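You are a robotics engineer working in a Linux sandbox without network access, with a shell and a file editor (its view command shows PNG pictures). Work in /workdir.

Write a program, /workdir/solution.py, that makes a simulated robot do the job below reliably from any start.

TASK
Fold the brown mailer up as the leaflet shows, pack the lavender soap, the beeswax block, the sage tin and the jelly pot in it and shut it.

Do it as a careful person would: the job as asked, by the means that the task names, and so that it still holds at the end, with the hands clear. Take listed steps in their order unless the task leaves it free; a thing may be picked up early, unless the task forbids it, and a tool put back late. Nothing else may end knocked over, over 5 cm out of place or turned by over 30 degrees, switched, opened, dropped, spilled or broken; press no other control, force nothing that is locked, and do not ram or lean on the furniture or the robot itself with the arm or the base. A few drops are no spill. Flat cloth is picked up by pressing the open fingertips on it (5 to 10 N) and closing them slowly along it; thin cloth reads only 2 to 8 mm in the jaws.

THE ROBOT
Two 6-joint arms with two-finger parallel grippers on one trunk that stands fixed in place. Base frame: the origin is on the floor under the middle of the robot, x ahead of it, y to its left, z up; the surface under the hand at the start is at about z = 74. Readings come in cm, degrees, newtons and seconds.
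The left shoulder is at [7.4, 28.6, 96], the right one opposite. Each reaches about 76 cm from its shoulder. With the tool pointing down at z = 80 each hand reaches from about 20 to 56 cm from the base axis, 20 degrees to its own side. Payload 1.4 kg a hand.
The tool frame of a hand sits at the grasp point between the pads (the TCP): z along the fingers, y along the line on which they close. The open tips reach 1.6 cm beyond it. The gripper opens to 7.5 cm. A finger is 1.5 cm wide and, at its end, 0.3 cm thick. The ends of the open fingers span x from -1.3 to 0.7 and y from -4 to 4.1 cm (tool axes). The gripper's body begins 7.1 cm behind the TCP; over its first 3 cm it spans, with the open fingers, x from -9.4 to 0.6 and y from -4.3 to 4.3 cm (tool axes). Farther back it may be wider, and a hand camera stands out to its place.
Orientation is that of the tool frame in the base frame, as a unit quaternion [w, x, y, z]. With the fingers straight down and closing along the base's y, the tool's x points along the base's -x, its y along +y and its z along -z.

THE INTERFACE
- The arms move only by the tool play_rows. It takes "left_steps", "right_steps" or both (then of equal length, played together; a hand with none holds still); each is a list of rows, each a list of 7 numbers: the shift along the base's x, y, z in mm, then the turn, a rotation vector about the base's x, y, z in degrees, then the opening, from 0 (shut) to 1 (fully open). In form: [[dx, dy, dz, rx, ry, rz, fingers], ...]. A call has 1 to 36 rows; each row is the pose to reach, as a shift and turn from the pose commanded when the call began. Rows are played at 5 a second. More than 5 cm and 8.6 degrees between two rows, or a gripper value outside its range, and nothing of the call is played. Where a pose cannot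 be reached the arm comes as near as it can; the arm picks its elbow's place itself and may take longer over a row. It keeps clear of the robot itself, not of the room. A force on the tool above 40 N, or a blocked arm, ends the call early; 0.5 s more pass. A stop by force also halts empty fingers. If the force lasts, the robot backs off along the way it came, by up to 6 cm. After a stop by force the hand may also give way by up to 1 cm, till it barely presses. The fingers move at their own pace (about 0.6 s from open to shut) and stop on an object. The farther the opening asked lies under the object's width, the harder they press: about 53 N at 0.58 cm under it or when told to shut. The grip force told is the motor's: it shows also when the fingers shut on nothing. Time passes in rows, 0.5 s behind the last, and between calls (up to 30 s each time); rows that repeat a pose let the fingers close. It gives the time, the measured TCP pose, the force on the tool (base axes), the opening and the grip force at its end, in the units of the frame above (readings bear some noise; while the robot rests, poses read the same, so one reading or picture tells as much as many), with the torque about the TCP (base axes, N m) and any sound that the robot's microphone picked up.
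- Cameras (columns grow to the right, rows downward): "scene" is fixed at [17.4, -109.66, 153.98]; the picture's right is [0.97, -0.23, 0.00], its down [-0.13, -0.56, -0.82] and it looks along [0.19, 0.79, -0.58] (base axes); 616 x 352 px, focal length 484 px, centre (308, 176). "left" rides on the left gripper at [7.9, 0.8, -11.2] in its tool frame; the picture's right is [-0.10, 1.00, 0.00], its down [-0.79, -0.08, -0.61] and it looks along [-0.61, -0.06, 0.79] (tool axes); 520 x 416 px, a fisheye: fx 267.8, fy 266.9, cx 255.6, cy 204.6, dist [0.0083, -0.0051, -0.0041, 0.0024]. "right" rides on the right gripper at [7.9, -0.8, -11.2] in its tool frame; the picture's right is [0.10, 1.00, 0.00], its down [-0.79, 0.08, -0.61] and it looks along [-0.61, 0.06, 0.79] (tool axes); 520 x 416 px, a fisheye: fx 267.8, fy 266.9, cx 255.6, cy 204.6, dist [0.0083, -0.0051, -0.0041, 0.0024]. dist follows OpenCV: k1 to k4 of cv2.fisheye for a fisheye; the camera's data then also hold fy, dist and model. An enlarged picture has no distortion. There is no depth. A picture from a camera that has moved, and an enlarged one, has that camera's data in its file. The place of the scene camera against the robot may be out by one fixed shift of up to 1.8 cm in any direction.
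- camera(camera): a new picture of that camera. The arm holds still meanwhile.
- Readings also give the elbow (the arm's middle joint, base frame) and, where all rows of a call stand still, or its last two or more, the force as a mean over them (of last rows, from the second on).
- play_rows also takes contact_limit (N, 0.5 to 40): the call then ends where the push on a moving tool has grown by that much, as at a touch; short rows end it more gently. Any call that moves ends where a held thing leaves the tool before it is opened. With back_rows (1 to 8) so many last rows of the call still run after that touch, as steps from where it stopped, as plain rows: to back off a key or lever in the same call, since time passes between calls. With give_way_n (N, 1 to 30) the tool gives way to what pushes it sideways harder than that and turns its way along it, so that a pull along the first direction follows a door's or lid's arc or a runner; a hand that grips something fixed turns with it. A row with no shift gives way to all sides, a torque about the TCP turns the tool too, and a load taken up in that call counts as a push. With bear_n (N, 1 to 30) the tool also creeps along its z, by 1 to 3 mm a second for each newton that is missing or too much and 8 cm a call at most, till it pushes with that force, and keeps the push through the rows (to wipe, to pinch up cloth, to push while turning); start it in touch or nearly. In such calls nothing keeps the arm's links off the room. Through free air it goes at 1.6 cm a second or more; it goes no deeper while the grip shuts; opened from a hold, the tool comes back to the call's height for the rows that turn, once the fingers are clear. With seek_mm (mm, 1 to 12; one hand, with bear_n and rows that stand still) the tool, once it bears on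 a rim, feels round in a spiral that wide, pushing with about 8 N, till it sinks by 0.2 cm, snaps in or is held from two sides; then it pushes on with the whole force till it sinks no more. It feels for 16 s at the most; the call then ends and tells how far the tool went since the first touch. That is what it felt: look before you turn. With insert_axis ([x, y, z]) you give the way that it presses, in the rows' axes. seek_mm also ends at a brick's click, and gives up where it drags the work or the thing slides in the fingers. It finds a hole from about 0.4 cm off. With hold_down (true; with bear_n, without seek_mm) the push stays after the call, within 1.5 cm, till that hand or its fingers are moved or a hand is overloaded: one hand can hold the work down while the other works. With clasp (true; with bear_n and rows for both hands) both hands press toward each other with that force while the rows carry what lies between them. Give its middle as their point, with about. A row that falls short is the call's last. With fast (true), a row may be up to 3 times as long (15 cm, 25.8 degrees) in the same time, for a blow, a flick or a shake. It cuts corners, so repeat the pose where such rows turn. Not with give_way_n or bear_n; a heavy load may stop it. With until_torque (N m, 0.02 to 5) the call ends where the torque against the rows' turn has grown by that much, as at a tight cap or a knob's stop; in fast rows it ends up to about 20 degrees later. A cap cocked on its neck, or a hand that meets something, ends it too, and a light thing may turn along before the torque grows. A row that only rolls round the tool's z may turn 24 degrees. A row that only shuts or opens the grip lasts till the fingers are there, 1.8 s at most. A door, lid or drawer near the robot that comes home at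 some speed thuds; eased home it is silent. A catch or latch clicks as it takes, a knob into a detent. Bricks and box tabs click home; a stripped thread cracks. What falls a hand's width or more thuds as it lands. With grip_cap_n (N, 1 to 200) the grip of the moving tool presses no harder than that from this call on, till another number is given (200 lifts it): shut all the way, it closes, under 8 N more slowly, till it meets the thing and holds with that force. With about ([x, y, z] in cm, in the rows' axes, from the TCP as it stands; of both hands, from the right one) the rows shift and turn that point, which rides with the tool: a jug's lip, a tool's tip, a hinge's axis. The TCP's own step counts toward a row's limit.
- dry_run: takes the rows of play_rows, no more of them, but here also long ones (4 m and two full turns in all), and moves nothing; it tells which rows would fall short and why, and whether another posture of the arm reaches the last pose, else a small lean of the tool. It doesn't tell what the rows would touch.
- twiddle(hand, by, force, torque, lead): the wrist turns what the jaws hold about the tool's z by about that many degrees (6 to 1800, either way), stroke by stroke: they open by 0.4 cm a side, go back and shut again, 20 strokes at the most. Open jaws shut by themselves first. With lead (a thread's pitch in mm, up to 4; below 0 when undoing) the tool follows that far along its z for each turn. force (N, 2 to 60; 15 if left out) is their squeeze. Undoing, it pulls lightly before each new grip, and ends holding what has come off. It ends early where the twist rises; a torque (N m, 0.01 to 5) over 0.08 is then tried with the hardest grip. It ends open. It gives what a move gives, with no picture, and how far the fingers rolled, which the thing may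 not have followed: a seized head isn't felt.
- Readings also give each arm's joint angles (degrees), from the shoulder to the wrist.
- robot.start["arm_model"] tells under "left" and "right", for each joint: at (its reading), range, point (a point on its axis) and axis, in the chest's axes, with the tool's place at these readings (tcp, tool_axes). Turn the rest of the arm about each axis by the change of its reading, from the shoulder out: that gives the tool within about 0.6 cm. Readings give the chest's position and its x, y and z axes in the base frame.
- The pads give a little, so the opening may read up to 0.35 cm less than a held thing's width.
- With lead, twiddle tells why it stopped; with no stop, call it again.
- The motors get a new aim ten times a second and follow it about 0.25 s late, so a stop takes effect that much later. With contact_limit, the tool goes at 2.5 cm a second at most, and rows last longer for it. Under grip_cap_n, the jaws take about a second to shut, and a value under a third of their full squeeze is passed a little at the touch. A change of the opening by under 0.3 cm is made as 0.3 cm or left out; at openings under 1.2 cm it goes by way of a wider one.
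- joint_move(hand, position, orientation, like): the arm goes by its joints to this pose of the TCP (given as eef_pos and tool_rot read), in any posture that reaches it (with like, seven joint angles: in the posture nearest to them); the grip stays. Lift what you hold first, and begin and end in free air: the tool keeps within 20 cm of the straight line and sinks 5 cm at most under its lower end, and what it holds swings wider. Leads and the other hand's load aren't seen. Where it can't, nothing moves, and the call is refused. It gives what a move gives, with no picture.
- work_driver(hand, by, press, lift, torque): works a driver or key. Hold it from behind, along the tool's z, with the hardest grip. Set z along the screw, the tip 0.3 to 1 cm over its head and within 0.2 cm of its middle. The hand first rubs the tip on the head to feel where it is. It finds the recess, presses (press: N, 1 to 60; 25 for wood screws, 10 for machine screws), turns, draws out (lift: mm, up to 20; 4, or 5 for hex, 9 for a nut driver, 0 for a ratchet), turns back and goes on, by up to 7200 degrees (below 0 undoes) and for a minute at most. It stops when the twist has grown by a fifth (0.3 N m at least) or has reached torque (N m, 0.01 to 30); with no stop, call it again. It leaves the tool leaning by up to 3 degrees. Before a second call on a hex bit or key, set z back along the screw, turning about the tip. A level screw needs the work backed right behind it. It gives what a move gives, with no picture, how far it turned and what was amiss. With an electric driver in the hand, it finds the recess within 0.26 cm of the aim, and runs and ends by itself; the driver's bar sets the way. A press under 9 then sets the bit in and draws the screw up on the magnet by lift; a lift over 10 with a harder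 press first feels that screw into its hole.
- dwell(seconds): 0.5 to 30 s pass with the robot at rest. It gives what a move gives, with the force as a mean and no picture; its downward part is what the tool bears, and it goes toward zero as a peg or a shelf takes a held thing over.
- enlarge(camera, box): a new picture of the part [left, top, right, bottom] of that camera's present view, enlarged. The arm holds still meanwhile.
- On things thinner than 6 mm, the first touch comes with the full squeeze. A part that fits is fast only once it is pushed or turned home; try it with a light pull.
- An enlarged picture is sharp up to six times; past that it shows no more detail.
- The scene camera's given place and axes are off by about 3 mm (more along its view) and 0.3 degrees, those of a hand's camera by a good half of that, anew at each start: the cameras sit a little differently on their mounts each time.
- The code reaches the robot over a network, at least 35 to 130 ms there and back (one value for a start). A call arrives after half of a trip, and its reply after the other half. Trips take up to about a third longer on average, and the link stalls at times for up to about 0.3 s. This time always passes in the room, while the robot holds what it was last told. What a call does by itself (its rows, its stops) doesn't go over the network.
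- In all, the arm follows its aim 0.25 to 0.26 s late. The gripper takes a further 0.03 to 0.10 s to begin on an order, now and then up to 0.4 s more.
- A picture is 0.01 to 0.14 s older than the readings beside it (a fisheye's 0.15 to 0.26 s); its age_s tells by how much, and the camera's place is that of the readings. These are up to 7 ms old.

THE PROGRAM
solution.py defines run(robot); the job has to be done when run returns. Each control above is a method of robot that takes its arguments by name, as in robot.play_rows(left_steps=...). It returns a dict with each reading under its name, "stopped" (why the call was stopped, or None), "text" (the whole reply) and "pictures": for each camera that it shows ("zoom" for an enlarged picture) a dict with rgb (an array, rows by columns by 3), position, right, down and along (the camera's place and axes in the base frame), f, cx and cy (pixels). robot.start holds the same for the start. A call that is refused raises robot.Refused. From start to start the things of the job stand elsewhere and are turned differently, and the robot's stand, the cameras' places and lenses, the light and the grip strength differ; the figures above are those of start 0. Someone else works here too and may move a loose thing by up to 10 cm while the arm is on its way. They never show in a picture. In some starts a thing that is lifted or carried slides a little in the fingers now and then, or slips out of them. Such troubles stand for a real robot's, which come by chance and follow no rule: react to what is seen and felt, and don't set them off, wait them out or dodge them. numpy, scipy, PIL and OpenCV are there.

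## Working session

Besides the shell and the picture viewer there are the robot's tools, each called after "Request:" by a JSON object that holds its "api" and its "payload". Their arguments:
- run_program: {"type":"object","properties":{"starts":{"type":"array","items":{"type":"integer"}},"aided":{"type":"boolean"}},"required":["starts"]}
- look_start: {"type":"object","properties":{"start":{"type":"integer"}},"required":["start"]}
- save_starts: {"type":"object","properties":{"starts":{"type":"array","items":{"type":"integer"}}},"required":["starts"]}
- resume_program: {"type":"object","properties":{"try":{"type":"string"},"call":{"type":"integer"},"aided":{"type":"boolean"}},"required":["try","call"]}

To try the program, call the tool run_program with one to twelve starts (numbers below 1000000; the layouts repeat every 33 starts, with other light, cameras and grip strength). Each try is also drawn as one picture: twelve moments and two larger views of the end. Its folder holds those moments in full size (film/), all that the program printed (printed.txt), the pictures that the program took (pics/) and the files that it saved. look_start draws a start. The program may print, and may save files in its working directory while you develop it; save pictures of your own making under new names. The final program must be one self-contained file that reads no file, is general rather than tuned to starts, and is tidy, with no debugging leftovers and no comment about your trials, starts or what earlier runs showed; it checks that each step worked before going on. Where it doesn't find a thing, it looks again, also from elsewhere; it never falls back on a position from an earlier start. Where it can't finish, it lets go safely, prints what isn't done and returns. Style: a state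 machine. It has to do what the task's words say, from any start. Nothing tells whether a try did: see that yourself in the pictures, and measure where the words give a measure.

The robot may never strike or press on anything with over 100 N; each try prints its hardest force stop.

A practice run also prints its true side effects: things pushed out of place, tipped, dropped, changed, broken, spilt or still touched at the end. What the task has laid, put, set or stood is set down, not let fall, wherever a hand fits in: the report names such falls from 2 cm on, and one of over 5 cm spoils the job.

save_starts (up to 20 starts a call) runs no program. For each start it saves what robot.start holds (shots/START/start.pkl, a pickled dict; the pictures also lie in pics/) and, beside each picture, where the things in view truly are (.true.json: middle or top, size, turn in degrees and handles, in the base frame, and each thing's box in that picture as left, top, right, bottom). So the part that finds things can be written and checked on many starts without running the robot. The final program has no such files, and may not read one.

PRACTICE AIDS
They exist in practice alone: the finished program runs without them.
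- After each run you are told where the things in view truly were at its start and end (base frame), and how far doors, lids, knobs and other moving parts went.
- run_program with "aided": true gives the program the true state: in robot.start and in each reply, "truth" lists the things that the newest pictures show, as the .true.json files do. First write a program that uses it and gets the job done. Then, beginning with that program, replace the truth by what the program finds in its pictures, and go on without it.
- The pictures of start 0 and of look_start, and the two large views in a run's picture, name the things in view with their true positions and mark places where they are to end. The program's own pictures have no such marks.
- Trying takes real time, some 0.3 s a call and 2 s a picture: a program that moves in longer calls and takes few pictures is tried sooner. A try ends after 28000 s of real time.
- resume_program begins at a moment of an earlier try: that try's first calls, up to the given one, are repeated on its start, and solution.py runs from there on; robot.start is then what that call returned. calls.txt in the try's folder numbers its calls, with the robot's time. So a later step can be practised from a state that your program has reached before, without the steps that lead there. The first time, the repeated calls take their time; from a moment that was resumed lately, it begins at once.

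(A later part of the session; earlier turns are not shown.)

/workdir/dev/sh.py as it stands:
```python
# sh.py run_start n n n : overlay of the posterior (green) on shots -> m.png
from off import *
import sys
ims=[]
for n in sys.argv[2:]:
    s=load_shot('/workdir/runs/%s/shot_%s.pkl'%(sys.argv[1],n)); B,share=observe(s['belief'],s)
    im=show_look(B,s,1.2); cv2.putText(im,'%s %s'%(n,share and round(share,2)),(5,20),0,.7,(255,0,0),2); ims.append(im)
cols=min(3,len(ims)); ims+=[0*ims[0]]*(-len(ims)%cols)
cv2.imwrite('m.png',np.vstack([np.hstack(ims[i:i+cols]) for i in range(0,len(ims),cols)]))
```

```bash
cd /workdir/dev; cat src/i_hands.py; cat src/k_pack.py
```

```text
# ---------------------------------------------------------------- holding, pushing and pinching card

SUFFIX = {'left': 'L', 'right': 'R'}
WALLS = ('front', 'back')
MOMENT = dict(front=31, back=31, lid=28, tuck=22, frontear=9, backear=9, wing=17, outer=20)
ELASTIC, KEPT = 14.0, 0.66
UPRIGHT = ATTITUDES[ATTITUDES[:, 2, 2] < -0.7]
SIDELONG = {side: np.array([hand(0 * Z, slanting(ahead, -lean * SIGN[side]), heading(back))[:3, :3]
                            for ahead in range(-20, 51, 10) for lean in (57, 62) for back in (160, 180, 200)]) for side in SIDES}
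FLOOR_HALF, RIM = np.array([6.15, 9.83]), 6.6
FLOOR_SPOTS = [(u, v, CARD) for u in (-2.5, 0, 2.5) for v in (-6, -3, 0, 3, 6)]


def crease_of(angles, name):
    T = panel_poses(angles)[name]
    return apply(T, PANELS[name][1]), T[:3, :3] @ PANELS[name][2]


def spot_on(angles, panel, spot, sense=1):
    """A point on a panel's outer face, and the direction of the push that folds it; with sense -1 the inner face."""
    T = panel_poses(angles)[panel]
    return apply(T, [*spot, CARD * (sense < 0)]), sense * T[:3, 2]


def lever(angles, crease, point, towards):
    origin, axis = crease_of(angles, crease)
    return np.cross(point - origin, towards) @ axis


def tipping(spots, force, way):
    """For each spot that is held down with this force: a cost that grows as a push comes near to tipping or turning the mailer."""
    point, push = apply(way.T, TIP * Z), way.push
    load = force + 1.0 - push[2]
    centre = (force * spots[:, :2] - push[2] * point[:2] + push[:2] * (point[2] - 0.6 * spots[:, 2:])) / load
    turning = np.abs(np.cross(point - spots, push * (1, 1, 0))[:, 2]) / (5 * load)
    margin = (FLOOR_HALF - np.abs(centre)) / np.clip(FLOOR_HALF - np.abs(spots[:, :2]), 0.1, 3.5)
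    return penalty(margin.min(axis=1)) * (point[2] > 2) + turning ** 2


def wall_of(side):
    """The panels that make up a finished side wall."""
    return [name + SUFFIX[side] for name in ('outer', 'top', 'inner', 'frontear', 'backear')]


def pinching(spots, directions):
    """Poses (flat blank's frame) that pinch the card at these spots, the fingers pointing in these directions."""
    return np.array([hand(np.r_[spot, CARD / 2] + TIP * heading(a), heading(a), heading(a + b))
                     for spot in spots for a in directions for b in (90, -90)])


def stages(first, last, step):
    return np.linspace(first, last, 2 + int(abs(last - first) / step))


def rest_of(most):
    """The angle to which a crease springs back after it was held for a while at this one."""
    return KEPT * max(most - ELASTIC, 0)


class Touch:
    """A spot on a panel for one hand's shut fingertips to push, and the spots where the other hand may hold the mailer.
    A sidelong finger comes in from the side, under the lid's wing."""

    def __init__(self, side, panel, spot, holds, sidelong=False):
        self.side, self.panel, self.spot, self.holds, self.sidelong = side, panel, spot, holds, sidelong
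        self.attitudes = SIDELONG[side] if sidelong else ATTITUDES
        self.spare = ('wing' + SUFFIX[side], 'lid', 'backear' + SUFFIX[side]) if sidelong else ()
        self.sense = 1

    def at(self, angles):
        return spot_on(angles, self.panel, self.spot, self.sense)

    def entry(self, T):
        return shifted(T, (0, (17.5 - abs(self.spot[1])) * SIGN[self.side], 0.6)) if self.sidelong else drawn_back(T, 4.0)


class Hands(Lookout):
    """One hand holds the mailer down while the other pushes or turns a panel. Poses are in the mailer's frame."""

    def __init__(self, robot):
        super().__init__(robot)
        self.holder, self.pinches, self.locked, self.working = None, False, set(), []
        self.most, self.attempts = dict.fromkeys(NAMES, 0.0), Counter()

    def approach(self, course):
        if course.cost >= AWKWARD:
            raise NoRoom(f'the {course.side} hand finds no room')
        self.belief.nudged(0.15, 0.5)
        self.arrive(course.side, course.ways[0])
        self.working = [name for name, angle in self.belief.angles.items()
                        if any(abs(station.folds.get(name, angle) - angle) > 12 for station in course.stations)]

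    def free_first(self):
        return sorted(SIDES, key=lambda side: side == self.holder)

    def side_spots(self, side, height=RIM):
        """Where the mailer can be held at one side: at this height of the finished wall, or on its flap while that lies flat."""
        if side in self.locked:
            return [(u, 9.5 * SIGN[side], height) for u in (-3, -1.5, 0, 1.5, 3)]
        flat = self.belief.angles['outer' + SUFFIX[side]] < 8
        return [(u, v * SIGN[side], CARD) for u in (-3, -1.5, 0, 1.2) for v in (13, 14.3)] if flat else FLOOR_SPOTS

    def plan_hold(self, course, spots, force):
        """How the other hand can press on one of these spots, or pinch a wall there, clear of a course; no stations if it does so already."""
        side, pinch = OTHER[course.side], CARD < spots[0][2] < RIM
        surroundings = dict(others=self.swept(course), cloud=self.wake(course))

        def holding(poses):
            places = poses[:, :3, 3] + TIP * poses[:, :3, 2]
            on_floor = (np.abs(places[:, :2]) < FLOOR_HALF).all(axis=1) & (not pinch)
            off_centre = (np.abs(places[:, 0]) < FLOOR_HALF[0]) * (places[:, 0] / (4 + places[:, 2])) ** 2
            unsteady = np.where(on_floor, np.max([tipping(places, force, way) for way in course.ways], axis=0), off_centre)
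            return Station(poses, 3.0 * pinch, -force * Z, spare=wall_of(side) * pinch, dislike=unsteady + (3 - 2 * pinch) * (1 + poses[:, 2, 2]))

        if self.holder == side and cdist([self.tip(side)], spots).min() < 2.2:
            cost = self.awkwardness(side, holding(self.meant(side)[None]), **surroundings)[0]
            if cost < 1.4:
                return Course(side, [], [], cost)
        if pinch:
            down = holding(np.array([hand(spot, leaning(0, ahead), back * X) for spot in spots for ahead in range(0, 45, 7) for back in (-1, 1)]))
        else:
            down = holding(np.vstack([touching(np.array(spot), -Z, UPRIGHT) for spot in spots]))
        return self.plan_rigid(side, [down, Station(shifted(down.poses, (3 + down.grip / 2) * Z), down.grip)], **surroundings)

    def touch_down(self, side, T):
        """Lowers the shut fingertips from just above a pose till they rest on the card."""
        self.go({side: shifted(T, 0.7 * Z)}, speed=1.0)
        self.settle([side], 0.15, 2)
        self.go({side: [shifted(T, -0.4 * Z), Way(shifted(T, -0.2 * Z), None, -4 * Z)]}, speed=0.7)

    def bear_down(self, side, force, pinches=False):
        if not self.go({side: Way(self.here(side), None, -force * Z)}):
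            raise Trouble(f'the {side} hand cannot bear down on the mailer')
        self.holder, self.pinches = side, pinches
        self.busy.add(side)
        self.check_hold()

    def hold(self, course, force, lying=True):
        """Presses the mailer on the table; lying tells whether it lies flat there already."""
        side = course.side
        if course.cost >= AWKWARD:
            raise NoRoom(f'the {side} hand finds no place to hold the mailer')
        if course.stations:
            down, above = course.ways
            self.let_go()
            (self.arrive if lying else self.bring)(side, above)
            if down.grip:
                self.go({side: down.T}, speed=1.2)
                self.settle([side], 0.2, 2)
                self.grip(side, 0)
            else:
                self.touch_down(side, down.T)
                if lying:
                    self.felt(side, TABLE + apply(down.T, TIP * Z)[2] - np.abs(down.T[2, :2]) @ (0.6, 0.3))
            self.bear_down(side, force, down.grip > 0)

    def check_hold(self):
        side = self.holder
        if side and self.meant(side)[2, 3] - self.here(side)[2, 3] > 1.5:
            raise Trouble(f'the {side} hand slid off the mailer')

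    def let_go(self):
        if self.holder:
            side, self.holder = self.holder, None
            self.busy.discard(side)
            T = self.here(side)
            if self.pinches:
                self.go({side: T})
                self.grip(side, 3.0)
            self.go({side: [T, shifted(T, (3 + 2 * self.pinches) * Z)]}, speed=1.2)
            self.belief.loosen([wall for wall in WALLS if self.belief.angles[wall] > 50], 2.5)

    def choose(self, options, force):
        """Of several (planner of a course, spots to hold), the course and the hold that both hands can do best."""
        plans = []
        for planner, spots in options:
            course = planner()
            if course.cost < AWKWARD:
                plans.append((course, self.plan_hold(course, spots, force)))
                if max(part.cost for part in plans[-1]) < 1.0:
                    break
        if not plans:
            raise NoRoom('the hands find no room')
        return min(plans, key=lambda plan: max(part.cost for part in plan))

    def prepare(self, options, force=18):
        course, hold = self.choose(options, force)
        self.hold(hold, force)
        self.approach(course)
        return course

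    def shove(self, side, path, speed=1.0):
        """One hand pushes along its ways while the holder leans against the level part of the push."""
        paths = {side: path}
        if self.holder:
            T, down = self.meant(self.holder), self.arms[self.holder].push[2]
            paths[self.holder] = [Way(T, None, (*(-0.6 * way.push[:2]), down)) for way in path]
        if not self.go(paths, speed=speed):
            raise Trouble(f'the {side} hand was stopped')
        self.check_hold()

    def spring(self, crease, angle):
        """The moment (N cm) with which a crease resists at this angle."""
        most = max(angle, self.most[crease])
        return MOMENT[crease.rstrip('LR')] * np.clip((angle - rest_of(most)) / max(most - rest_of(most), 13), 0, 1)

    def creased(self, crease, angle, held=False):
        """Notes how far a crease was bent; gives the angle at which it should come to rest."""
        self.most[crease] = max(self.most[crease], angle - 2 - (0 if held else 0.12 * angle))
        return min(rest_of(self.most[crease]), angle)

    def loaded(self, touch, folds):
        """Fold angles and force as a touch holds the first of these folds; the other creases give."""
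        angles, crease = {**self.belief.angles, **folds}, next(iter(folds))
        point, towards = touch.at(angles)
        force = max(self.spring(crease, angles[crease]) / lever(angles, crease, point, towards), 0)
        for name in np.array(NAMES)[ANCESTORS[NAMES.index(touch.panel)]]:
            if name not in folds:
                stiffness = 13 if len(self.locked) == 2 and name == 'back' else MOMENT[name.rstrip('LR')] / 11
                angles[name] += np.clip(force * lever(angles, name, point, towards) / stiffness, -11, 11)
        return angles, force

    def finger_station(self, touch, folds, off=0.0, attitudes=None):
        """A fingertip on its spot, or off cm before it."""
        attitudes = touch.attitudes if attitudes is None else attitudes
        angles, force = ({**self.belief.angles, **folds}, 0) if off else self.loaded(touch, folds)
        point, towards = touch.at(angles)
        point = np.maximum(point - off * towards, (-np.inf, -np.inf, 0.9 if touch.sidelong else 1.1))
        facing = attitudes[:, :, 2] @ towards
        dislike = (0.15 + 0.04 * force) * np.sqrt(np.maximum(1 - facing ** 2, 0)) + (0.6 if touch.sidelong else 2.5) * np.maximum(0.15 - facing, 0)
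        dislike += (np.maximum(-0.45 - facing, 0) / 0.15) ** 2
        return Station(touching(point, towards, attitudes), 0, force * towards, angles, touch.spare, dislike)

    def plan_push(self, touch, crease, angles, off):
        """A fingertip's course through these angles of a crease."""
        before = self.finger_station(touch, {crease: angles[0]}, off)
        before.folds = {crease: min(angles[0], self.belief.angles[crease])}
        stations = [Station(touch.entry(before.poses), folds=before.folds), before] + [self.finger_station(touch, {crease: a}) for a in angles]
        course = self.plan_supple(touch.side, stations)
        course.touch = touch
        return course

    def reached(self, touch, crease, angle):
        """The angle to which the fingertip, as it reads, has pushed a crease that should be at this one."""
        angles = self.loaded(touch, {crease: angle})[0]
        point, towards = touch.at(angles)
        origin, axis = crease_of(angles, crease)
        contact = self.tip(touch.side) + np.abs(towards @ self.here(touch.side)[:3, :2]) @ (0.6, 0.3) * towards
        return angle + angle_about(axis, point - origin, contact - origin)

    def bend(self, crease, touches, to, dwell=0, off=1.2, force=18):
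        """Pushes a crease round to an angle by one of these touches; gives the hand that did."""
        sense = np.sign(to - self.belief.angles[crease])

        def start():
            return max(self.belief.angles[crease] - sense * min(1.5 * self.belief.doubts[crease], 10), 0)

        angles = stages(start(), to, 24)
        for touch in touches:
            touch.sense = sense
        course = self.prepare([(partial(self.plan_push, touch, crease, angles, off), touch.holds) for touch in touches], force)
        side, touch, first = course.side, course.touch, start()

        def way(angle, off=0.0):
            k = np.interp(sense * angle, sense * angles, range(len(angles)))
            i = min(int(k), len(angles) - 2)
            attitude = blend(course.ways[i + 2].T, course.ways[i + 3].T, k - i)[None, :3, :3]
            return self.finger_station(touch, {crease: angle}, off, attitude).way(0)

        self.go({side: self.finger_station(touch, {crease: first}, off, course.ways[1].T[None, :3, :3]).way(0)}, speed=1.0)
        self.shove(side, [way(a) for a in stages(first, to, 12)])
        aim, got = to, self.reached(touch, crease, to)
        for _ in range(3):
            step, before = np.clip(1.2 * (to - got), -10, 10), got
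            if sense * step < 4:
                break
            aim += step
            self.shove(side, [way(aim)])
            got = self.reached(touch, crease, to)
            if (got - before) / step < 0.45:
                break
        for waited in range(0, dwell, 30):
            self.robot.dwell(seconds=min(dwell - waited, 30))
        rest = self.creased(crease, got, dwell > 0)
        self.shove(side, [way(a) for a in stages(to, rest - 3 * sense, 12)[1:]] + [way(rest - 3 * sense, off)], speed=1.2)
        self.reach_for(side, touch.entry(self.meant(side)))
        self.belief.expect(crease, rest, 7)
        self.belief.nudged(0.3, 1)
        return side

    def plan_twist(self, side, panel, spots, directions, steps, places=None):
        """A pinch on a panel that can stay as it is through these changes of the folds, with the mailer at these places."""
        wall = panel.startswith('outer')
        spare = wall_of(side) if wall else [panel]
        grips, angles = shifted(pinching(spots, directions), 0.35 * wall * Z), self.belief.angles
        places = places or [None] * len(steps)
        first, last = panel_poses(angles)[panel] @ grips, panel_poses({**angles, **steps[-1]})[panel] @ grips
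        stations = ([Station(drawn_back(first, 5.5), 3.0), Station(first, 3.0, spare=spare)]
                    + [Station(panel_poses({**angles, **folds})[panel] @ grips, CARD, folds=folds, spare=spare, place=place)
                       for folds, place in zip(steps, places)]
                    + [Station(drawn_back(last, 4.0), 2.0, folds=steps[-1], spare=spare, place=places[-1])])
        course = self.plan_rigid(side, stations)
        course.panel, course.pinch = panel, grips[course.picks[0]]
        return course

    def twist(self, course, steps):
        self.go({course.side: [panel_poses({**self.belief.angles, **folds})[course.panel] @ course.pinch for folds in steps]}, speed=1.2)

    def seize(self, course):
        self.twist(course, [{}])
        self.settle([course.side], 0.2)
        self.grip(course.side, 0)
        self.busy.add(course.side)

    def release(self, side, distance=7.5):
        self.grip(side, 2.0)
        self.busy.discard(side)
        self.reach_for(side, drawn_back(self.meant(side), distance))


# ---------------------------------------------------------------- carrying the goods

SLOTS = {'jelly pot': (3.6, -4.7), 'sage tin': (-2.3, -5.2), 'lavender soap': (-0.4, 5.2), 'beeswax block': (0.1, 0)}


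def slot_of(thing):
    return flat_pose(*SLOTS[thing.name], 0, CARD)


def in_tray(places):
    return places[0][2, 3] > CARD / 2


def beyond(point, low, high):
    """How far a point lies outside a rectangle."""
    return np.linalg.norm(point[:2] - np.clip(point[:2], low, high))


def over_floor(point):
    return not beyond(point, 1 - FLOOR_HALF, FLOOR_HALF - 1)


class Packer(Folder):
    """Takes the goods up and sets them down."""

    def __init__(self, robot):
        super().__init__(robot)
        self.carried = self.held = None

    def plan_setting(self, side, thing, held, places, width, heights):
        """How a hand is to stand at a thing that lies at one of these places, and above it."""
        settings, dislike = thing.settings()
        poses = (np.array(places)[:, None] @ settings @ held).reshape(-1, 4, 4)
        return self.plan_rigid(side, [Station(poses, width, dislike=np.tile(dislike, len(places)))]
                               + [Station(shifted(poses, z * Z), width) for z in heights])

    def plan_take(self, side, thing, lean):
        return self.plan_setting(side, thing, thing.held(lean), [inverse(self.belief.box) @ thing.pose], min(thing.size[1] + 2.6, OPEN), (4,))

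    def plan_put(self, side, thing, held, places):
        return self.plan_setting(side, thing, held, places, thing.size[1] + 0.7, (3.5, 7.2) if in_tray(places) else (2.3,))

    def plan_carry(self, thing, places):
        """The hand and the lean of its fingers with which a thing gets to one of these places best."""
        best, weight = (AWKWARD, None, None), 1.7 if in_tray(places) else 1.0
        for side in sorted(SIDES, key=lambda side: -SIGN[side] * thing.pose[1, 3]):
            for lean in (35, 25, 40, 30, 45, 15, 0) if in_tray(places) else (25, 35, 15, 45, 0, -12, -24):
                take = self.plan_take(side, thing, lean).cost * weight if best[0] > 0.7 else AWKWARD
                if take < best[0]:
                    put = self.plan_put(side, thing, thing.held(lean), places).cost / weight
                    best = min(best, (max(take, put) + 0.3 * min(take, put), side, lean), key=lambda plan: plan[0])
        return best[1:]

    def spot(self, side, thing, shift, degrees, clearly=1.0):
        """Fits a thing to a picture from close by; gives the motion from where it was thought to be."""
        before = thing.pose
        found, score = thing.fit(*self.sight(self.shoot(side)), before, shift, 0.5, degrees)
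        if score < clearly * thing.least:
            thing.pose = None
            raise Trouble(f'the {thing.name} is not where it was')
        thing.pose = pose(turn(Z, wrap(yaw_of(found) - yaw_of(before), 180)) @ before[:3, :3], found[:3, 3])
        return thing.pose @ inverse(before)

    def take_up(self, thing, places):
        self.let_go()
        self.mind(but=thing)
        side, lean = self.plan_carry(thing, places)
        if side is None:
            raise NoRoom(f'no hand can carry the {thing.name}')
        self.retire(OTHER[side])
        for shift, degrees in ((1.6, 60), (0.8, 15), (0.8, 15)):
            self.mind(but=thing)
            course = self.plan_take(side, thing, lean)
            self.mind()
            if course.cost >= AWKWARD:
                raise Trouble(f'the {side} hand finds no room at the {thing.name}')
            self.bring(side, course.ways[1])
            self.settle([side])
            planned = self.belief.box @ course.ways[0].T
            down = self.spot(side, thing, shift, degrees) @ planned
            if np.less(gap(planned, down), (1.0, 8)).all():
                break
        self.move({side: [shifted(down, 3.5 * Z), down]}, speed=1.2)
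        self.settle([side], 0.2, 2)
        self.busy.add(side)
        self.grip(side, 0, grip_cap_n=25)
        self.carrier, self.carried = side, thing
        self.held = thing.held(np.degrees(np.arctan2(-down[2, 0], -down[2, 2])))
        self.check_grip()
        self.move({side: shifted(down, 2.3 * Z)}, speed=1.0)
        self.check_grip()
        self.mind(but=thing)
        self.fit_held(self.shoot(side))

    def check_grip(self):
        thing = self.carried
        if abs(self.arms[self.carrier].width + 0.2 - thing.size[1]) > 0.55:
            tip = self.tip(self.carrier)
            thing.fallen = self.belief.box @ flat_pose(*tip[:2], 0, CARD) if self.locked and over_floor(tip) else None
            self.carrier = self.carried = thing.pose = None
            raise Trouble(f'the {thing.name} is not in the fingers')

    def fit_held(self, shot):
        found, score = self.carried.fit(shot['view'], shot['mount'], inverse(self.held), 0.4, 0.3, 2)
        if score > self.carried.least:
            found[1, 3] = 0
            self.held = inverse(found)

    def set_down(self, places):
        side, thing = self.carrier, self.carried
        self.mind(but=thing)
        course = self.plan_put(side, thing, self.held, places)
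        if course.cost >= 2 * AWKWARD:
            raise NoRoom(f'the {side} hand finds no room to set the {thing.name} down')
        setting, rise = course.ways[0].T @ inverse(self.held), course.ways[-1].T[2, 3] - course.ways[0].T[2, 3]
        self.bring(side, Way(course.ways[-1].T), load=thing.load(self.held))
        self.settle([side])
        self.check_grip()
        self.fit_held(self.watch(side) if rise > 5 else self.shoot(side))
        down = setting @ self.held
        for height in (4.2, 2.0) if rise > 5 else (1.2,):
            self.go({side: shifted(down, height * Z)}, speed=1.0)
            self.settle([side], tries=2)
        for aside in (0, 0.6, -0.6, 1.2, -1.2, 0):
            self.go({side: shifted(down, (0, aside, -0.35))}, speed=0.5)
            if self.here(side)[2, 3] < down[2, 3] + 0.9:
                break
        self.check_grip()
        self.grip(side, course.ways[0].grip if rise > 5 else thing.size[1] + 2)
        place = self.tool(side) @ inverse(self.held)
        thing.pose = flat_pose(*place[:2, 3], yaw_of(place), TABLE + places[0][2, 3])
        self.carrier = self.carried = None
        clear = shifted(down, 2.5 * (Z - down[2, 1] * down[:3, 1]))
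        self.go({side: [clear, shifted(clear, (max(rise, 4) - 2.5) * Z)]}, speed=1.0, grip_cap_n=200)
        self.busy.discard(side)
        if not in_tray(places):
            self.spot(side, thing, 0.8, 15, 0.5)
        self.mind()
```

```bash
cd /workdir/dev; cat src/e_body.py; cat lg.py | head -40; cat s.sh
```

```text
# ---------------------------------------------------------------- moving the arms

MOST_PUSH = 29.0


class Trouble(Exception):
    """A step did not go as it should."""


class NoRoom(Trouble):
    """The hands cannot get to where a step needs them."""


class Way:
    """A pose for a tool to pass, with its opening (None: as before) and the force (N) that its tip is to exert."""

    def __init__(self, T, grip=None, push=(0, 0, 0)):
        self.T, self.grip = T, grip
        self.push = np.array(push, float) / max(np.linalg.norm(push) / MOST_PUSH, 1)

    def carried(self, frame):
        return Way(frame @ self.T, self.grip, frame[:3, :3] @ self.push)


def ways(path):
    return [w if isinstance(w, Way) else Way(w) for w in (path if isinstance(path, list) else [path])]


class Arm:
    def __init__(self, side, chain, reply):
        self.side, self.chain = side, chain
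        self.read(reply)
        self.rest()
        self.grip = min(self.width, OPEN)

    def read(self, reply):
        self.read_pose = read_pose(reply, self.side)
        self.q, _ = self.chain.solve(self.read_pose, np.array(reply[self.side + '_joint angles'], float)[self.chain.used])
        self.width = reply[self.side + '_width']
        self.force = np.array(reply[self.side + '_force'], float)

    def rest(self):
        self.command, self.aim, self.lead, self.push = self.read_pose, self.q.copy(), np.zeros(6), np.zeros(3)
        self.adrift = True

    def braced(self, Q, push):
        """The joint angles to ask for, so that the soft joints stand at Q while the tip pushes."""
        R, p, points, axes = self.chain.forward_many(np.atleast_2d(Q))
        torque = np.cross(axes, (p + TIP * R[:, :, 2])[:, None] - points) @ push / 100
        return Q + np.degrees(torque / JOINT_STIFFNESS)

    def leading_to(self, row):
        """Rows from where the arm rests to this one."""
        return [tuple(a + s * (b - a) for a, b in zip((self.aim, self.lead, self.push, self.grip), row)) for s in np.linspace(0.1, 1, 10)]

    def commanded(self, aim, lead, push):
        q = self.braced(aim, push)[0] + lead
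        return self.chain.forward(np.clip(q, self.chain.range[:, 0] + 2.5, self.chain.range[:, 1] - 2.5))[0]

    def commands(self, rows):
        """The poses to ask for in these rows; the slow joints of the wrist are asked a little earlier."""
        aims, poses = np.array([self.aim] + [row[0] for row in rows]), [self.command]
        for (aim, lead, push, _), pace in zip(rows, [*(aims[2:] - aims[:-2]) / 2, 0]):
            T = self.commanded(aim, lead + JOINT_LAG * pace, push)
            poses.append(blend(poses[-1], T, 1 / max(1, *np.divide(gap(poses[-1], T), (4.9, 8.4)))))
        return poses[1:]


class Body:
    """The two arms, moved by where their tools truly are."""

    def __init__(self, robot):
        self.robot = robot
        chains = make_chains(robot.start)
        self.arms = {side: Arm(side, chains[side], robot.start) for side in SIDES}
        self.belief = Belief(chains)
        self.reply, self.carrier, self.clicks, self.plate_margin = robot.start, None, 0, 1.0

    def tool(self, side):
        return self.belief.tool(side, self.arms[side].q)

    def aimed(self, side):
        return self.belief.tool(side, self.arms[side].aim)

    def posture(self, side, T, near=None):
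        q = self.belief.joints_for(side, T, near)
        if np.greater(gap(self.belief.tool(side, q), T), (0.6, 12)).any():
            raise Trouble(f'the {side} hand cannot reach {np.round(T[:3, 3], 1)}')
        return q

    def take(self, reply):
        for side, arm in self.arms.items():
            before = arm.q
            arm.read(reply)
            self.belief.joints_moved(side, arm.q - before)
        self.reply = reply
        self.clicks += reply['text'].count('click')
        self.plate_margin = min(self.plate_margin + 0.7 * ("robot's body" in reply['text']), 2.4)

    def anchor(self, side):
        """Makes the pose at which an arm stands its commanded pose, which a broken-off move leaves unknown."""
        arm = self.arms[side]
        try:
            reply = self.robot.joint_move(hand=side, position=self.reply[side + '_eef_pos'],
                                          orientation=self.reply[side + '_tool_rot'], like=self.reply[side + '_joint angles'])
        except self.robot.Refused:
            return
        arm.rest()
        arm.adrift = False
        self.take(reply)

    def play(self, plans, **options):
        """Plays rows of (joint aim, lead against friction, push, opening) for one or both arms; tells whether all were played."""
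        while all(plans.values()):
            steps, asked = {}, {}
            for side, plan in plans.items():
                arm = self.arms[side]
                asked[side] = [(T, *row) for T, row in zip(arm.commands(plan[:36]), plan)]
                steps[side + '_steps'] = [[*(10 * (T[:3, 3] - arm.command[:3, 3])).tolist(),
                                           *np.degrees(rotvec(T[:3, :3] @ arm.command[:3, :3].T)).tolist(),
                                           float(np.clip(grip / OPEN, 0, 1))] for T, _, _, _, grip in asked[side]]
            reply = self.robot.play_rows(**steps, **options)
            self.take(reply)
            short = dict(re.findall(r'(left|right) hand out of reach.*?row (\d+)', reply['text']))
            last = min(map(int, short.values()), default=0) - 1
            for side in plans:
                arm = self.arms[side]
                arm.command, arm.aim, arm.lead, arm.push, arm.grip = asked[side][last]
            for side, arm in self.arms.items():
                if reply['stopped'] or side in short:
                    before = arm.aim, arm.lead, arm.push, arm.grip
                    arm.rest()
                    if side not in plans and before[2].any():
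                        self.anchor(side)
                        self.play({side: arm.leading_to(before)})
            for side, arm in self.arms.items():
                if not arm.push.any() and (arm.adrift or gap(arm.read_pose, arm.command)[0] > 4):
                    self.anchor(side)
            card_left = None if self.carrier else re.search(r'row (\d+).*left the tool', reply['stopped'] or '')
            if card_left:
                row = min(int(card_left[1]), len(plan) - 1)
                plans = {side: self.arms[side].leading_to(plan[row]) + plan[row + 1:] for side, plan in plans.items()}
            elif reply['stopped'] or short:
                return False
            else:
                plans = {side: plan[36:] for side, plan in plans.items()}
        return True

    def move(self, paths, speed=2.5, hold=0, ramp=3.0, leading=0.85, **options):
        """Takes the tools along their ways (base frame), the two in step; speed is in cm a row."""
        paths = {side: [Way(self.aimed(side), self.arms[side].grip, self.arms[side].push)] + ways(path) for side, path in paths.items()}
        legs = max(len(path) for path in paths.values()) - 1
        counts = np.ones(legs, int)
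        for path in paths.values():
            path += [path[-1]] * (legs + 1 - len(path))
            for i, (a, b) in enumerate(zip(path, path[1:])):
                distance, angle = gap(a.T, b.T)
                strain = np.linalg.norm(b.push - a.push)
                counts[i] = max(counts[i], 1 + int(max(distance / speed, angle / min(6.0, 4 * speed)) + strain / ramp))
        plans = {side: [] for side in paths}
        for side, path in paths.items():
            arm = self.arms[side]
            q, lead, grip = arm.aim, arm.lead, arm.grip
            for a, b, count in zip(path, path[1:], counts):
                before, grip = grip, grip if b.grip is None else b.grip
                for s in np.arange(1, count + 1) / count:
                    aim = self.posture(side, blend(a.T, b.T, s), q)
                    lead = np.clip(lead + 3 * (aim - q), -leading * JOINT_FRICTION, leading * JOINT_FRICTION)
                    q = aim
                    plans[side].append((q, lead, a.push + s * (b.push - a.push), before + s * (grip - before)))
            plans[side] += [plans[side][-1]] * hold
        return self.play(plans, **options)

    def follow(self, side, path, grip):
        """Takes one arm through these postures."""
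        arm = self.arms[side]
        plan, lead = [], arm.lead
        for a, b in zip(path, path[1:]):
            poses = [arm.chain.forward(a + s * (b - a))[0] for s in np.linspace(0, 1, 9)]
            distance, angle = 8 * np.max([gap(A, B) for A, B in zip(poses, poses[1:])], axis=0)
            count = 1 + int(max(distance / 2.6, angle / 6.0))
            for s in np.arange(1, count + 1) / count:
                lead = np.clip(lead + 3 * (b - a) / count, -0.85 * JOINT_FRICTION, 0.85 * JOINT_FRICTION)
                plan.append((a + s * (b - a), lead, np.zeros(3)))
            if len(path) > 2:
                plan.append(plan[-1])
        grips = np.linspace(arm.grip, grip, len(plan) + 1)[1:]
        return self.play({side: [(*row, g) for row, g in zip(plan, grips)]})

    def settle(self, sides, within=0.12, tries=3):
        """Works off what joint friction has left between aim and reading; in free air only."""
        for _ in range(tries):
            plans = {}
            for side in sides:
                arm = self.arms[side]
                distance, angle = gap(self.tool(side), self.aimed(side))
                if distance > within or angle > 10 * within:
                    miss = arm.aim - arm.q
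                    pull = arm.lead + miss
                    back = (miss * pull < 0.25 * JOINT_FRICTION * np.abs(miss)) & (np.abs(miss) > 0.15)
                    lead = np.where(back, np.sign(miss) * 0.7 * JOINT_FRICTION, arm.lead + 0.9 * miss)
                    plans[side] = [(arm.aim, np.clip(lead, -2.5 * JOINT_FRICTION, 2.5 * JOINT_FRICTION), arm.push, arm.grip)]
            if not plans:
                return
            self.play(plans)

    def felt(self, side, height):
        """The lowest corner of the fingertips rests on something of this height."""
        arm = self.arms[side]
        corners = apply(self.tool(side), [(x, y * (arm.width / 2 + t), TIP) for x in (-0.6, 0.6) for y in (-1, 1) for t in (0, 0.3)])
        lowest = corners[corners[:, 2].argmin()]
        miss = height - lowest[2]
        if abs(miss) < 1.0:
            self.belief = self.belief.measured(self.belief.arm_jacobian(side, arm.q, lowest)[2], miss, 0.05)
        return miss

    def shoot(self, side):
        view = View(self.robot.camera(camera=side)['pictures'][side])
        prepare(view)
        arm = self.arms[side]
        return dict(side=side, view=view, q=arm.q.copy(), mount=inverse(arm.read_pose) @ view.read_pose)

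    def digest(self, shot, least=FOUND):
        belief, share = observe(self.belief, shot)
        if (share or 0) >= least:
            self.belief = belief
        return share
from lib import *
import sys,re
L=load_log('/workdir/runs/'+sys.argv[1]); a,b=map(int,sys.argv[2:4]); h=sys.argv[4]
for e in L:
    if a<=e['n']<=b and e['name']!='camera':
        r=e['r']; st=e['kw'].get(h+'_steps')
        print(e['n'],e['name'],st and (len(st),np.round(st[-1][:6]).astype(int).tolist()),r.get(h+'_eef_pos'),np.round(r.get(h+'_joint angles',[])).astype(int).tolist(),r.get('stopped') or '',*[l[:200] for l in r['text'].split('\n') if not re.match(r'(left|right)_|time|chest',l)])
#!/bin/bash
# detailed trace: s.sh run start from to
awk -v a=$3 -v b=$4 '{ if (match($0,/#[0-9]+/)) n=substr($0,RSTART+1,RLENGTH-1)+0; if (n>=a && n<=b && $1!="STATE") print }' /workdir/runs/$(printf %03d $((10#$1)))_start$2/say.txt | cut -c1-${5:-200} | head -70
```

```bash
cd /workdir/dev; ./s.sh 098 85 647 722 230
```

```text
#647 set_down<towards_slot< l[-2.1 -4.3 8.1] lag[0.2 -0.1 0.4] F[-1 0 -1] w5.5 | TIN [-2.7 -5.   1.5] t0
#649 TRAVEL right True LEAFLET [44.5 -0.5 13.3] t0
#654 take_up<towards_slot<p r[26. -15.5 1.9] lag[0.1 -0.1 -0.9] F[-1 1 9] w7.0 | 
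#657 grip<take_up<towards_s r[26.9 -15.5 2.4] lag[-0.8 -0. -1.4] F[-3 1 4] w1.7 | SOAP [ 27.3 -14.5   1.2] t0
#658 grip<take_up<towards_s r[26.8 -15.6 2.1] lag[-0.8 -0. -1.] F[-1 0 2] w0.0 | SOAP [ 28.8 -14.    1.2] t0
#647 pack !! #658 Tro the lavender soap is not in the fingers @ check_grip<take_up<towards_slot | 
#660 reach_for<loosen_hands l[-13.1 34.9 29.1] lag[-0.1 -0. 0.1] F[-2 -2 -1] w0.0 | 
#662 reach_for<loosen_hands r[23. -13.1 7.8] lag[-0. -0.1 0.6] F[5 2 -1] w0.0 | 
   #669 look l 0.72 [41.1 -0.8] -1.6 wingL 96~4(96) wingR 98~3(96)
   #669 look r 0.75 [41.1 -0.6] -1.5 wingL 96~2(96) wingR 98~2(96)
#658 recover | 
#691 take_up<towards_slot<p r[29.5 -14.5 2.3] lag[-0.1 0.1 -0.9] F[-1 0 5] w7.0 | 
#694 grip<take_up<towards_s r[29.5 -14.3 1.9] lag[-0.1 -0.1 -0.5] F[1 0 1] w4.7 | 
#695 grip<take_up<towards_s r[30.2 -14.1 2.5] lag[-0.8 -0.3 -1.2] F[-2 0 4] w0.9 | SOAP [ 31.1 -13.2   1.2] t0
#696 grip<take_up<towards_s r[29.8 -14.3 2.] lag[-0.4 -0.1 -0.6] F[-2 0 0] w0.0 | SOAP [ 31.6 -12.9   1.2] t0
#669 pack !! #696 Tro the lavender soap is not in the fingers @ check_grip<take_up<towards_slot | 
#698 reach_for<loosen_hands l[-13.1 34.9 29.1] lag[-0.1 -0.1 0.2] F[-1 -2 -2] w0.0 | 
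#700 reach_for<loosen_hands r[25.5 -12.8 7.9] lag[0.1 -0.1 0.5] F[4 1 0] w0.0 | 
   #707 look l 0.77 [41.2 -0.8] -1.7 wingL 95~4(96) wingR 97~3(96)
   #707 look r 0.74 [41.1 -0.6] -1.6 wingL 95~2(96) wingR 97~2(96)
#696 recover | 
#707 pack !! #722 NoR no hand can carry the lavender soap @ take_up<towards_slot | SOAP [72.4 -14.3 75.2]
#722 recover | 
```

```bash
cd /workdir/dev; python3 lg.py 098_start85 647 660 right; echo; python3 lg.py 098_start85 685 697 right
```

```text
647 play_rows None [29.85, -33.18, 97.15] [-17, -10, 0, 116, 63, 66, -40]  left joints allow a turn about the tool's z of: [170.0, -70.0]
648 play_rows None [29.88, -33.19, 97.16] [-17, -10, 0, 116, 63, 66, -40]  left joints allow a turn about the tool's z of: [70.0, -170.0]
649 play_rows (21, [352, 169, -165, 14, -15, -105]) [64.47, -16.59, 80.9] [18, 63, 0, 53, 41, 122, 93]  right joints allow a turn about the tool's z of: [20.0, -40.0]
650 play_rows (1, [5, -5, 3, 0, -1, -1]) [65.2, -16.9, 81.56] [18, 63, 0, 52, 41, 123, 94]  right joints allow a turn about the tool's z of: [20.0, -30.0]
651 play_rows (1, [-16, 1, -16, 0, 4, 2]) [65.15, -16.85, 81.49] [18, 63, 0, 52, 41, 122, 94]  right joints allow a turn about the tool's z of: [20.0, -40.0]
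652 play_rows (1, [-2, 0, -2, 0, 1, 0]) [64.56, -16.86, 80.67] [18, 64, 0, 52, 42, 122, 94]  right joints allow a turn about the tool's z of: [20.0, -40.0]
654 play_rows (5, [9, 2, -41, 1, -2, 4]) [65.18, -16.56, 77.42] [17, 65, 0, 57, 31, 120, 88]  right joints allow a turn about the tool's z of: [30.0, -50.0]
655 play_rows (1, [5, -2, -3, 0, -1, -1]) [65.2, -16.56, 77.38] [17, 66, 0, 56, 32, 120, 88]  right joints allow a turn about the tool's z of: [20.0, -50.0]
656 play_rows (1, [-5, -2, -13, 0, 1, 0]) [65.21, -16.54, 77.31] [17, 66, 0, 56, 32, 120, 88]  right joints allow a turn about the tool's z of: [20.0, -50.0]
657 play_rows (4, [2, 1, 18, 0, -1, 0]) [66.02, -16.58, 77.87] [17, 66, 0, 57, 29, 121, 89]  right joints allow a turn about the tool's z of: [20.0, -50.0]
658 play_rows (4, [0, 0, 0, 0, 0, 0]) [65.98, -16.62, 77.54] [17, 66, 0, 57, 29, 121, 89]  right joints allow a turn about the tool's z of: [20.0, -50.0]
659 joint_move None [65.95, -16.62, 77.49] [17, 66, 0, 57, 29, 121, 89] 
660 play_rows None [65.95, -16.62, 77.49] [17, 66, 0, 57, 29, 121, 89]  left joints allow a turn about the tool's z of: [70.0, -180.0]

685 play_rows None [47.46, -22.59, 95.53] [26, 20, 0, 97, 50, 118, -94]  left joints allow a turn about the tool's z of: [80.0, -170.0]
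686 play_rows (36, [200, 70, -136, -81, 48, 137]) [68.21, -15.86, 83.13] [15, 66, 0, 43, 38, 113, 81]  right joints allow a turn about the tool's z of: [30.0, -20.0]
687 play_rows (2, [1, 4, -22, 3, -1, -4]) [68.78, -15.56, 81.4] [15, 68, 0, 44, 35, 113, 87]  right joints allow a turn about the tool's z of: [30.0, -20.0]
688 play_rows (1, [0, -4, -1, -2, 0, 0]) [68.74, -15.62, 81.16] [15, 68, 0, 45, 34, 113, 86]  right joints allow a turn about the tool's z of: [30.0, -30.0]
689 play_rows (1, [1, 0, 1, 0, 0, 0]) [68.8, -15.6, 81.21] [15, 68, 0, 45, 34, 113, 86]  right joints allow a turn about the tool's z of: [30.0, -30.0]
691 play_rows (4, [-3, 0, -46, 1, 1, 1]) [68.84, -15.76, 77.72] [15, 70, 0, 48, 28, 113, 85]  right joints allow a turn about the tool's z of: [30.0, -40.0]
692 play_rows (1, [0, 1, -8, 1, 0, -1]) [68.8, -15.61, 77.66] [15, 70, 0, 48, 28, 113, 86]  right joints allow a turn about the tool's z of: [30.0, -40.0]
693 play_rows (1, [-1, 0, -8, 0, 0, 0]) [68.8, -15.62, 77.61] [15, 70, 0, 48, 28, 113, 86]  right joints allow a turn about the tool's z of: [30.0, -30.0]
694 play_rows (4, [3, 1, 18, 0, -1, 0]) [68.87, -15.54, 77.31] [15, 71, 0, 49, 27, 112, 86]  right joints allow a turn about the tool's z of: [30.0, -30.0]
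695 play_rows (4, [0, 0, 0, 0, 0, 0]) [69.49, -15.4, 77.93] [15, 71, 0, 49, 25, 113, 86]  right joints allow a turn about the tool's z of: [30.0, -30.0]
696 play_rows (4, [0, 0, 0, 0, 0, 0]) [69.1, -15.54, 77.41] [15, 70, 0, 50, 25, 113, 86]  right joints allow a turn about the tool's z of: [30.0, -30.0]
697 joint_move None [69.1, -15.54, 77.4] [15, 70, 0, 50, 25, 113, 86] 
```

```bash
cd /workdir/dev; python3 sh.py 098_start85 653 690; cat src/g_things.py
```

```text
# ---------------------------------------------------------------- the goods

WORK_AREA = 10, 78, 62


def plum(brown, green):
    return ramp(0.25 * brown - green, 0.08, 0.15) * ramp(-green, -0.02, 0.04) * ramp(brown, 0.02, 0.12)


def sage(brown, green):
    return ramp(green - 0.3 * brown, 0.02, 0.12) * ramp(-brown, -0.7, -0.5)


def lavender(brown, green):
    return ramp(-green - 0.4 * brown, 0.06, 0.2)


def honey(brown, green):
    return ramp(brown, 0.45, 0.8) * ramp(green - 0.24 * brown, -0.035, 0.015)


def prism_edges(corners, low, high, step=0.6):
    """Samples (point, way along, normals of the two faces, way out) on the edges of an upright prism."""
    rows = []
    normals = [np.cross(unit(b - a), Z) for a, b in zip(corners, np.roll(corners, -1, axis=0))]
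    for a, b, n, before in zip(corners, np.roll(corners, -1, axis=0), normals, np.roll(normals, 1, axis=0)):
        for p, q, m in ((a + low * Z, b + low * Z, -Z), (a + high * Z, b + high * Z, Z), (a + low * Z, a + high * Z, before)):
            count = max(1, round(np.linalg.norm(q - p) / step))
            rows += [(p + (k + 0.5) / count * (q - p), (q - p) / count, n, m, n + m) for k in range(count)]
    return np.array(rows)


def painted(edges, face, out):
    """The same samples as the border of a colour on one of their faces."""
    return np.stack([edges[:, 0], edges[:, 1], edges[:, face], 0 * edges[:, 0], edges[:, out]], axis=1)


def circle(diameter):
    return np.array([heading(a) for a in range(0, 360, 15)]) * diameter / 2


def oblong(length, width):
    return np.array([(1, 1, 0), (-1, 1, 0), (-1, -1, 0), (1, -1, 0)]) * (length / 2, width / 2, 0)


class Thing:
    """One of the goods. Its frame lies in the middle of its underside, x along its length."""

    def __init__(self, name, size, least, tint, tinted, plain=np.zeros((0, 5, 3))):
        """least: the score below which a picture does not show it; tinted: the edges at which its colour ends; plain: the other edges of its outline."""
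        self.name, self.size, self.round, self.tint = name, np.array(size), size[0] == size[1], tint
        self.edges, self.tinted = np.vstack([tinted, plain]), np.arange(len(tinted) + len(plain)) < len(tinted)
        rim = prism_edges(circle(size[0]) if self.round else oblong(*size[:2]), 0, 0)[:, 0]
        self.shell = np.unique(np.vstack([rim + z * Z for z in np.linspace(0.3, size[2], 5)] + [rim * k + size[2] * Z for k in (0.3, 0.65)]), axis=0)
        self.least, self.pose, self.fallen = least, None, None

    def likeness(self, view, poses, reach):
        """For each of its poses (camera's frame), how well the picture bears out its colour's border and its outline."""
        points, along, first, second, out = np.einsum('kij,mnj->nkmi', poses[:, :3, :3], self.edges, optimize=True)
        points = points + poses[:, None, :3, 3]
        across = np.cross(along, points)
        length = np.linalg.norm(across, axis=2) + 1e-9
        weights = length * (((first * points).sum(axis=2) < 0) != ((second * points).sum(axis=2) < 0))
        across *= (np.sign((across * out).sum(axis=2)) * reach / view.f[0] * np.linalg.norm(points, axis=2) / length)[..., None]
        soft = cv2.GaussianBlur(view.colours, (0, 0), 0.8)
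        image = cv2.GaussianBlur(np.dstack([view.colours, self.tint(soft[..., 1], soft[..., 2])]), (0, 0), reach / 2.5)
        step = sample(image, view.project(points - across)) - sample(image, view.project(points + across))
        values = np.where(self.tinted, step[..., 3], ramp(np.abs(step[..., :3]) @ (0.7, 1, 2), 0.05, 0.4))
        shares = [(values * weights)[:, k].sum(axis=1) / (weights[:, k].sum(axis=1) + 1e-9) for k in (self.tinted, ~self.tinted) if k.any()]
        return np.mean(shares, axis=0)

    def fit(self, view, camera, guess, shift, rise, degrees):
        """Its pose near a guess (both in the camera pose's frame of reference), and how well it fits."""
        random, best = np.random.default_rng(0), np.zeros((1, 4))
        spread = np.array([shift, shift, rise, 0 if self.round else degrees])
        pixels = view.f[0] / np.linalg.norm(guess[:3, 3] - camera[:3, 3])
        for count, scale, reach in ((400, 1.0, 0.45), (200, 0.3, 0.25), (120, 0.1, 0.12), (80, 0.04, 0.12)):
            draws = np.vstack([best, best[random.integers(len(best), size=count)] + scale * random.normal(size=(count, 4))])
            poses = np.tile(np.eye(4), (len(draws), 1, 1))
            poses[:, :3, :3], poses[:, :3, 3] = turns(Z, draws[:, 3] * spread[3]).as_matrix(), draws[:, :3] * spread[:3]
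            scores = self.likeness(view, inverse(camera) @ guess @ poses, max(reach * pixels, 1.8))
            order = np.argsort(0.01 * draws[:, 2] ** 2 - scores)
            best = draws[order[:8]]
        return guess @ poses[order[0]], scores[order[0]]

    def sightings(self, view, camera):
        """Poses on the table (base frame) at which the picture may show it, with their scores."""
        soft = cv2.GaussianBlur(view.colours, (0, 0), 1.2)
        glow = cv2.GaussianBlur(self.tint(soft[..., 1], soft[..., 2]) * ramp(soft[..., 0], -1.9, -1.5), (0, 0), 5)
        rows, columns = np.nonzero((glow == cv2.dilate(glow, np.ones((25, 25), np.uint8))) & (glow > 0.04))
        found = []
        for k in np.argsort(-glow[rows, columns]):
            ray = camera[:3, :3] @ view.rays([columns[k], rows[k]])
            place = camera[:3, 3] + ray * (TABLE + self.size[2] / 2 - camera[2, 3]) / min(ray[2], -1e-3)
            if WORK_AREA[0] < place[0] < WORK_AREA[1] and abs(place[1]) < WORK_AREA[2] and ray[2] < -0.45 and len(found) < 4:
                ring = view.project(apply(inverse(camera), place + np.vstack([circle(self.size[0] + d) for d in (3, 6)])))
                ground = ramp(sample(view.bare + view.card, ring[None]).mean(), 0.4, 0.75)
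                if ground > 0:
                    place, score = self.fit(view, camera, flat_pose(*place[:2], 0), 1.3, 0.8, 90)
                    found.append((place, score * ground))
        return found

    def points(self):
        return apply(self.pose, self.shell)

    def held(self, lean):
        """The tool's pose (own frame) as it holds the thing by its sides, the fingers leaning like this."""
        along = leaning(0, lean)
        tip = self.size[2] / 2 * Z + 0.7 * along
        tip[2] = max(tip[2], 0.5 + 0.6 * abs(along[0]))
        return hand(tip, along, -X)

    def load(self, held):
        """Balls (tool frame) that fill it as it is held."""
        radius = self.size[2] / 2 + 0.3
        reach = np.maximum(self.size[:2] / 2 - 0.7 * radius, 0)
        centres = [(x * reach[0], y * reach[1], self.size[2] / 2) for x in (-1, 0, 1) for y in (-1, 1)]
        return np.c_[apply(inverse(held), centres), np.full(6, radius)]

    def settings(self):
        """The ways in which it can be taken up or set down, turned and a little tilted, and how bad each is."""
        yaws = range(0, 360, 15 if self.round else 180)
        tilts = [(X, 0)] + [(X, a * s) for a in (6, 12, 17, 24, 30) for s in (1, -1)] + [(Y, 8), (Y, -8)]
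        poses = [pose(turn(Z, yaw) @ turn(axis, tilt), abs(np.radians(tilt)) * (self.size[1::-1] @ axis[:2]) / 2 * Z)
                 for yaw in yaws for axis, tilt in tilts]
        return np.array(poses), np.array([(tilt / 20) ** 2 for _ in yaws for _, tilt in tilts])


def make_things():
    jar, lid = prism_edges(circle(3.95), 0.1, 3.0), prism_edges(circle(4.2), 3.0, 3.85)
    band, bar = prism_edges(oblong(2.95, 4.3), 0.1, 2.38), prism_edges(oblong(6.8, 4.2), 0.1, 2.3)
    ends = band[:, 2:4, 0] != 0
    return [Thing('jelly pot', (4.3, 4.3, 3.9), 0.45, plum, painted(jar[jar[:, 3, 2] != 0], 2, 3), np.vstack([jar[jar[:, 3, 2] < 1], lid[lid[:, 3, 2] > -1]])),
            Thing('sage tin', (4.9, 4.9, 2.4), 0.25, sage, prism_edges(circle(4.75), 0.08, 2.38)),
            Thing('lavender soap', (7.0, 4.4, 2.4), 0.25, lavender,
                  np.vstack([band[~ends.any(axis=1)], painted(band[ends[:, 0]], 3, 2), painted(band[ends[:, 1]], 2, 3)]), bar[np.abs(bar[:, 0, 0]) > 1.5]),
            Thing('beeswax block', (6.4, 3.2, 2.0), 0.32, honey, prism_edges(oblong(6.28, 3.08), 0.06, 1.94))]
```

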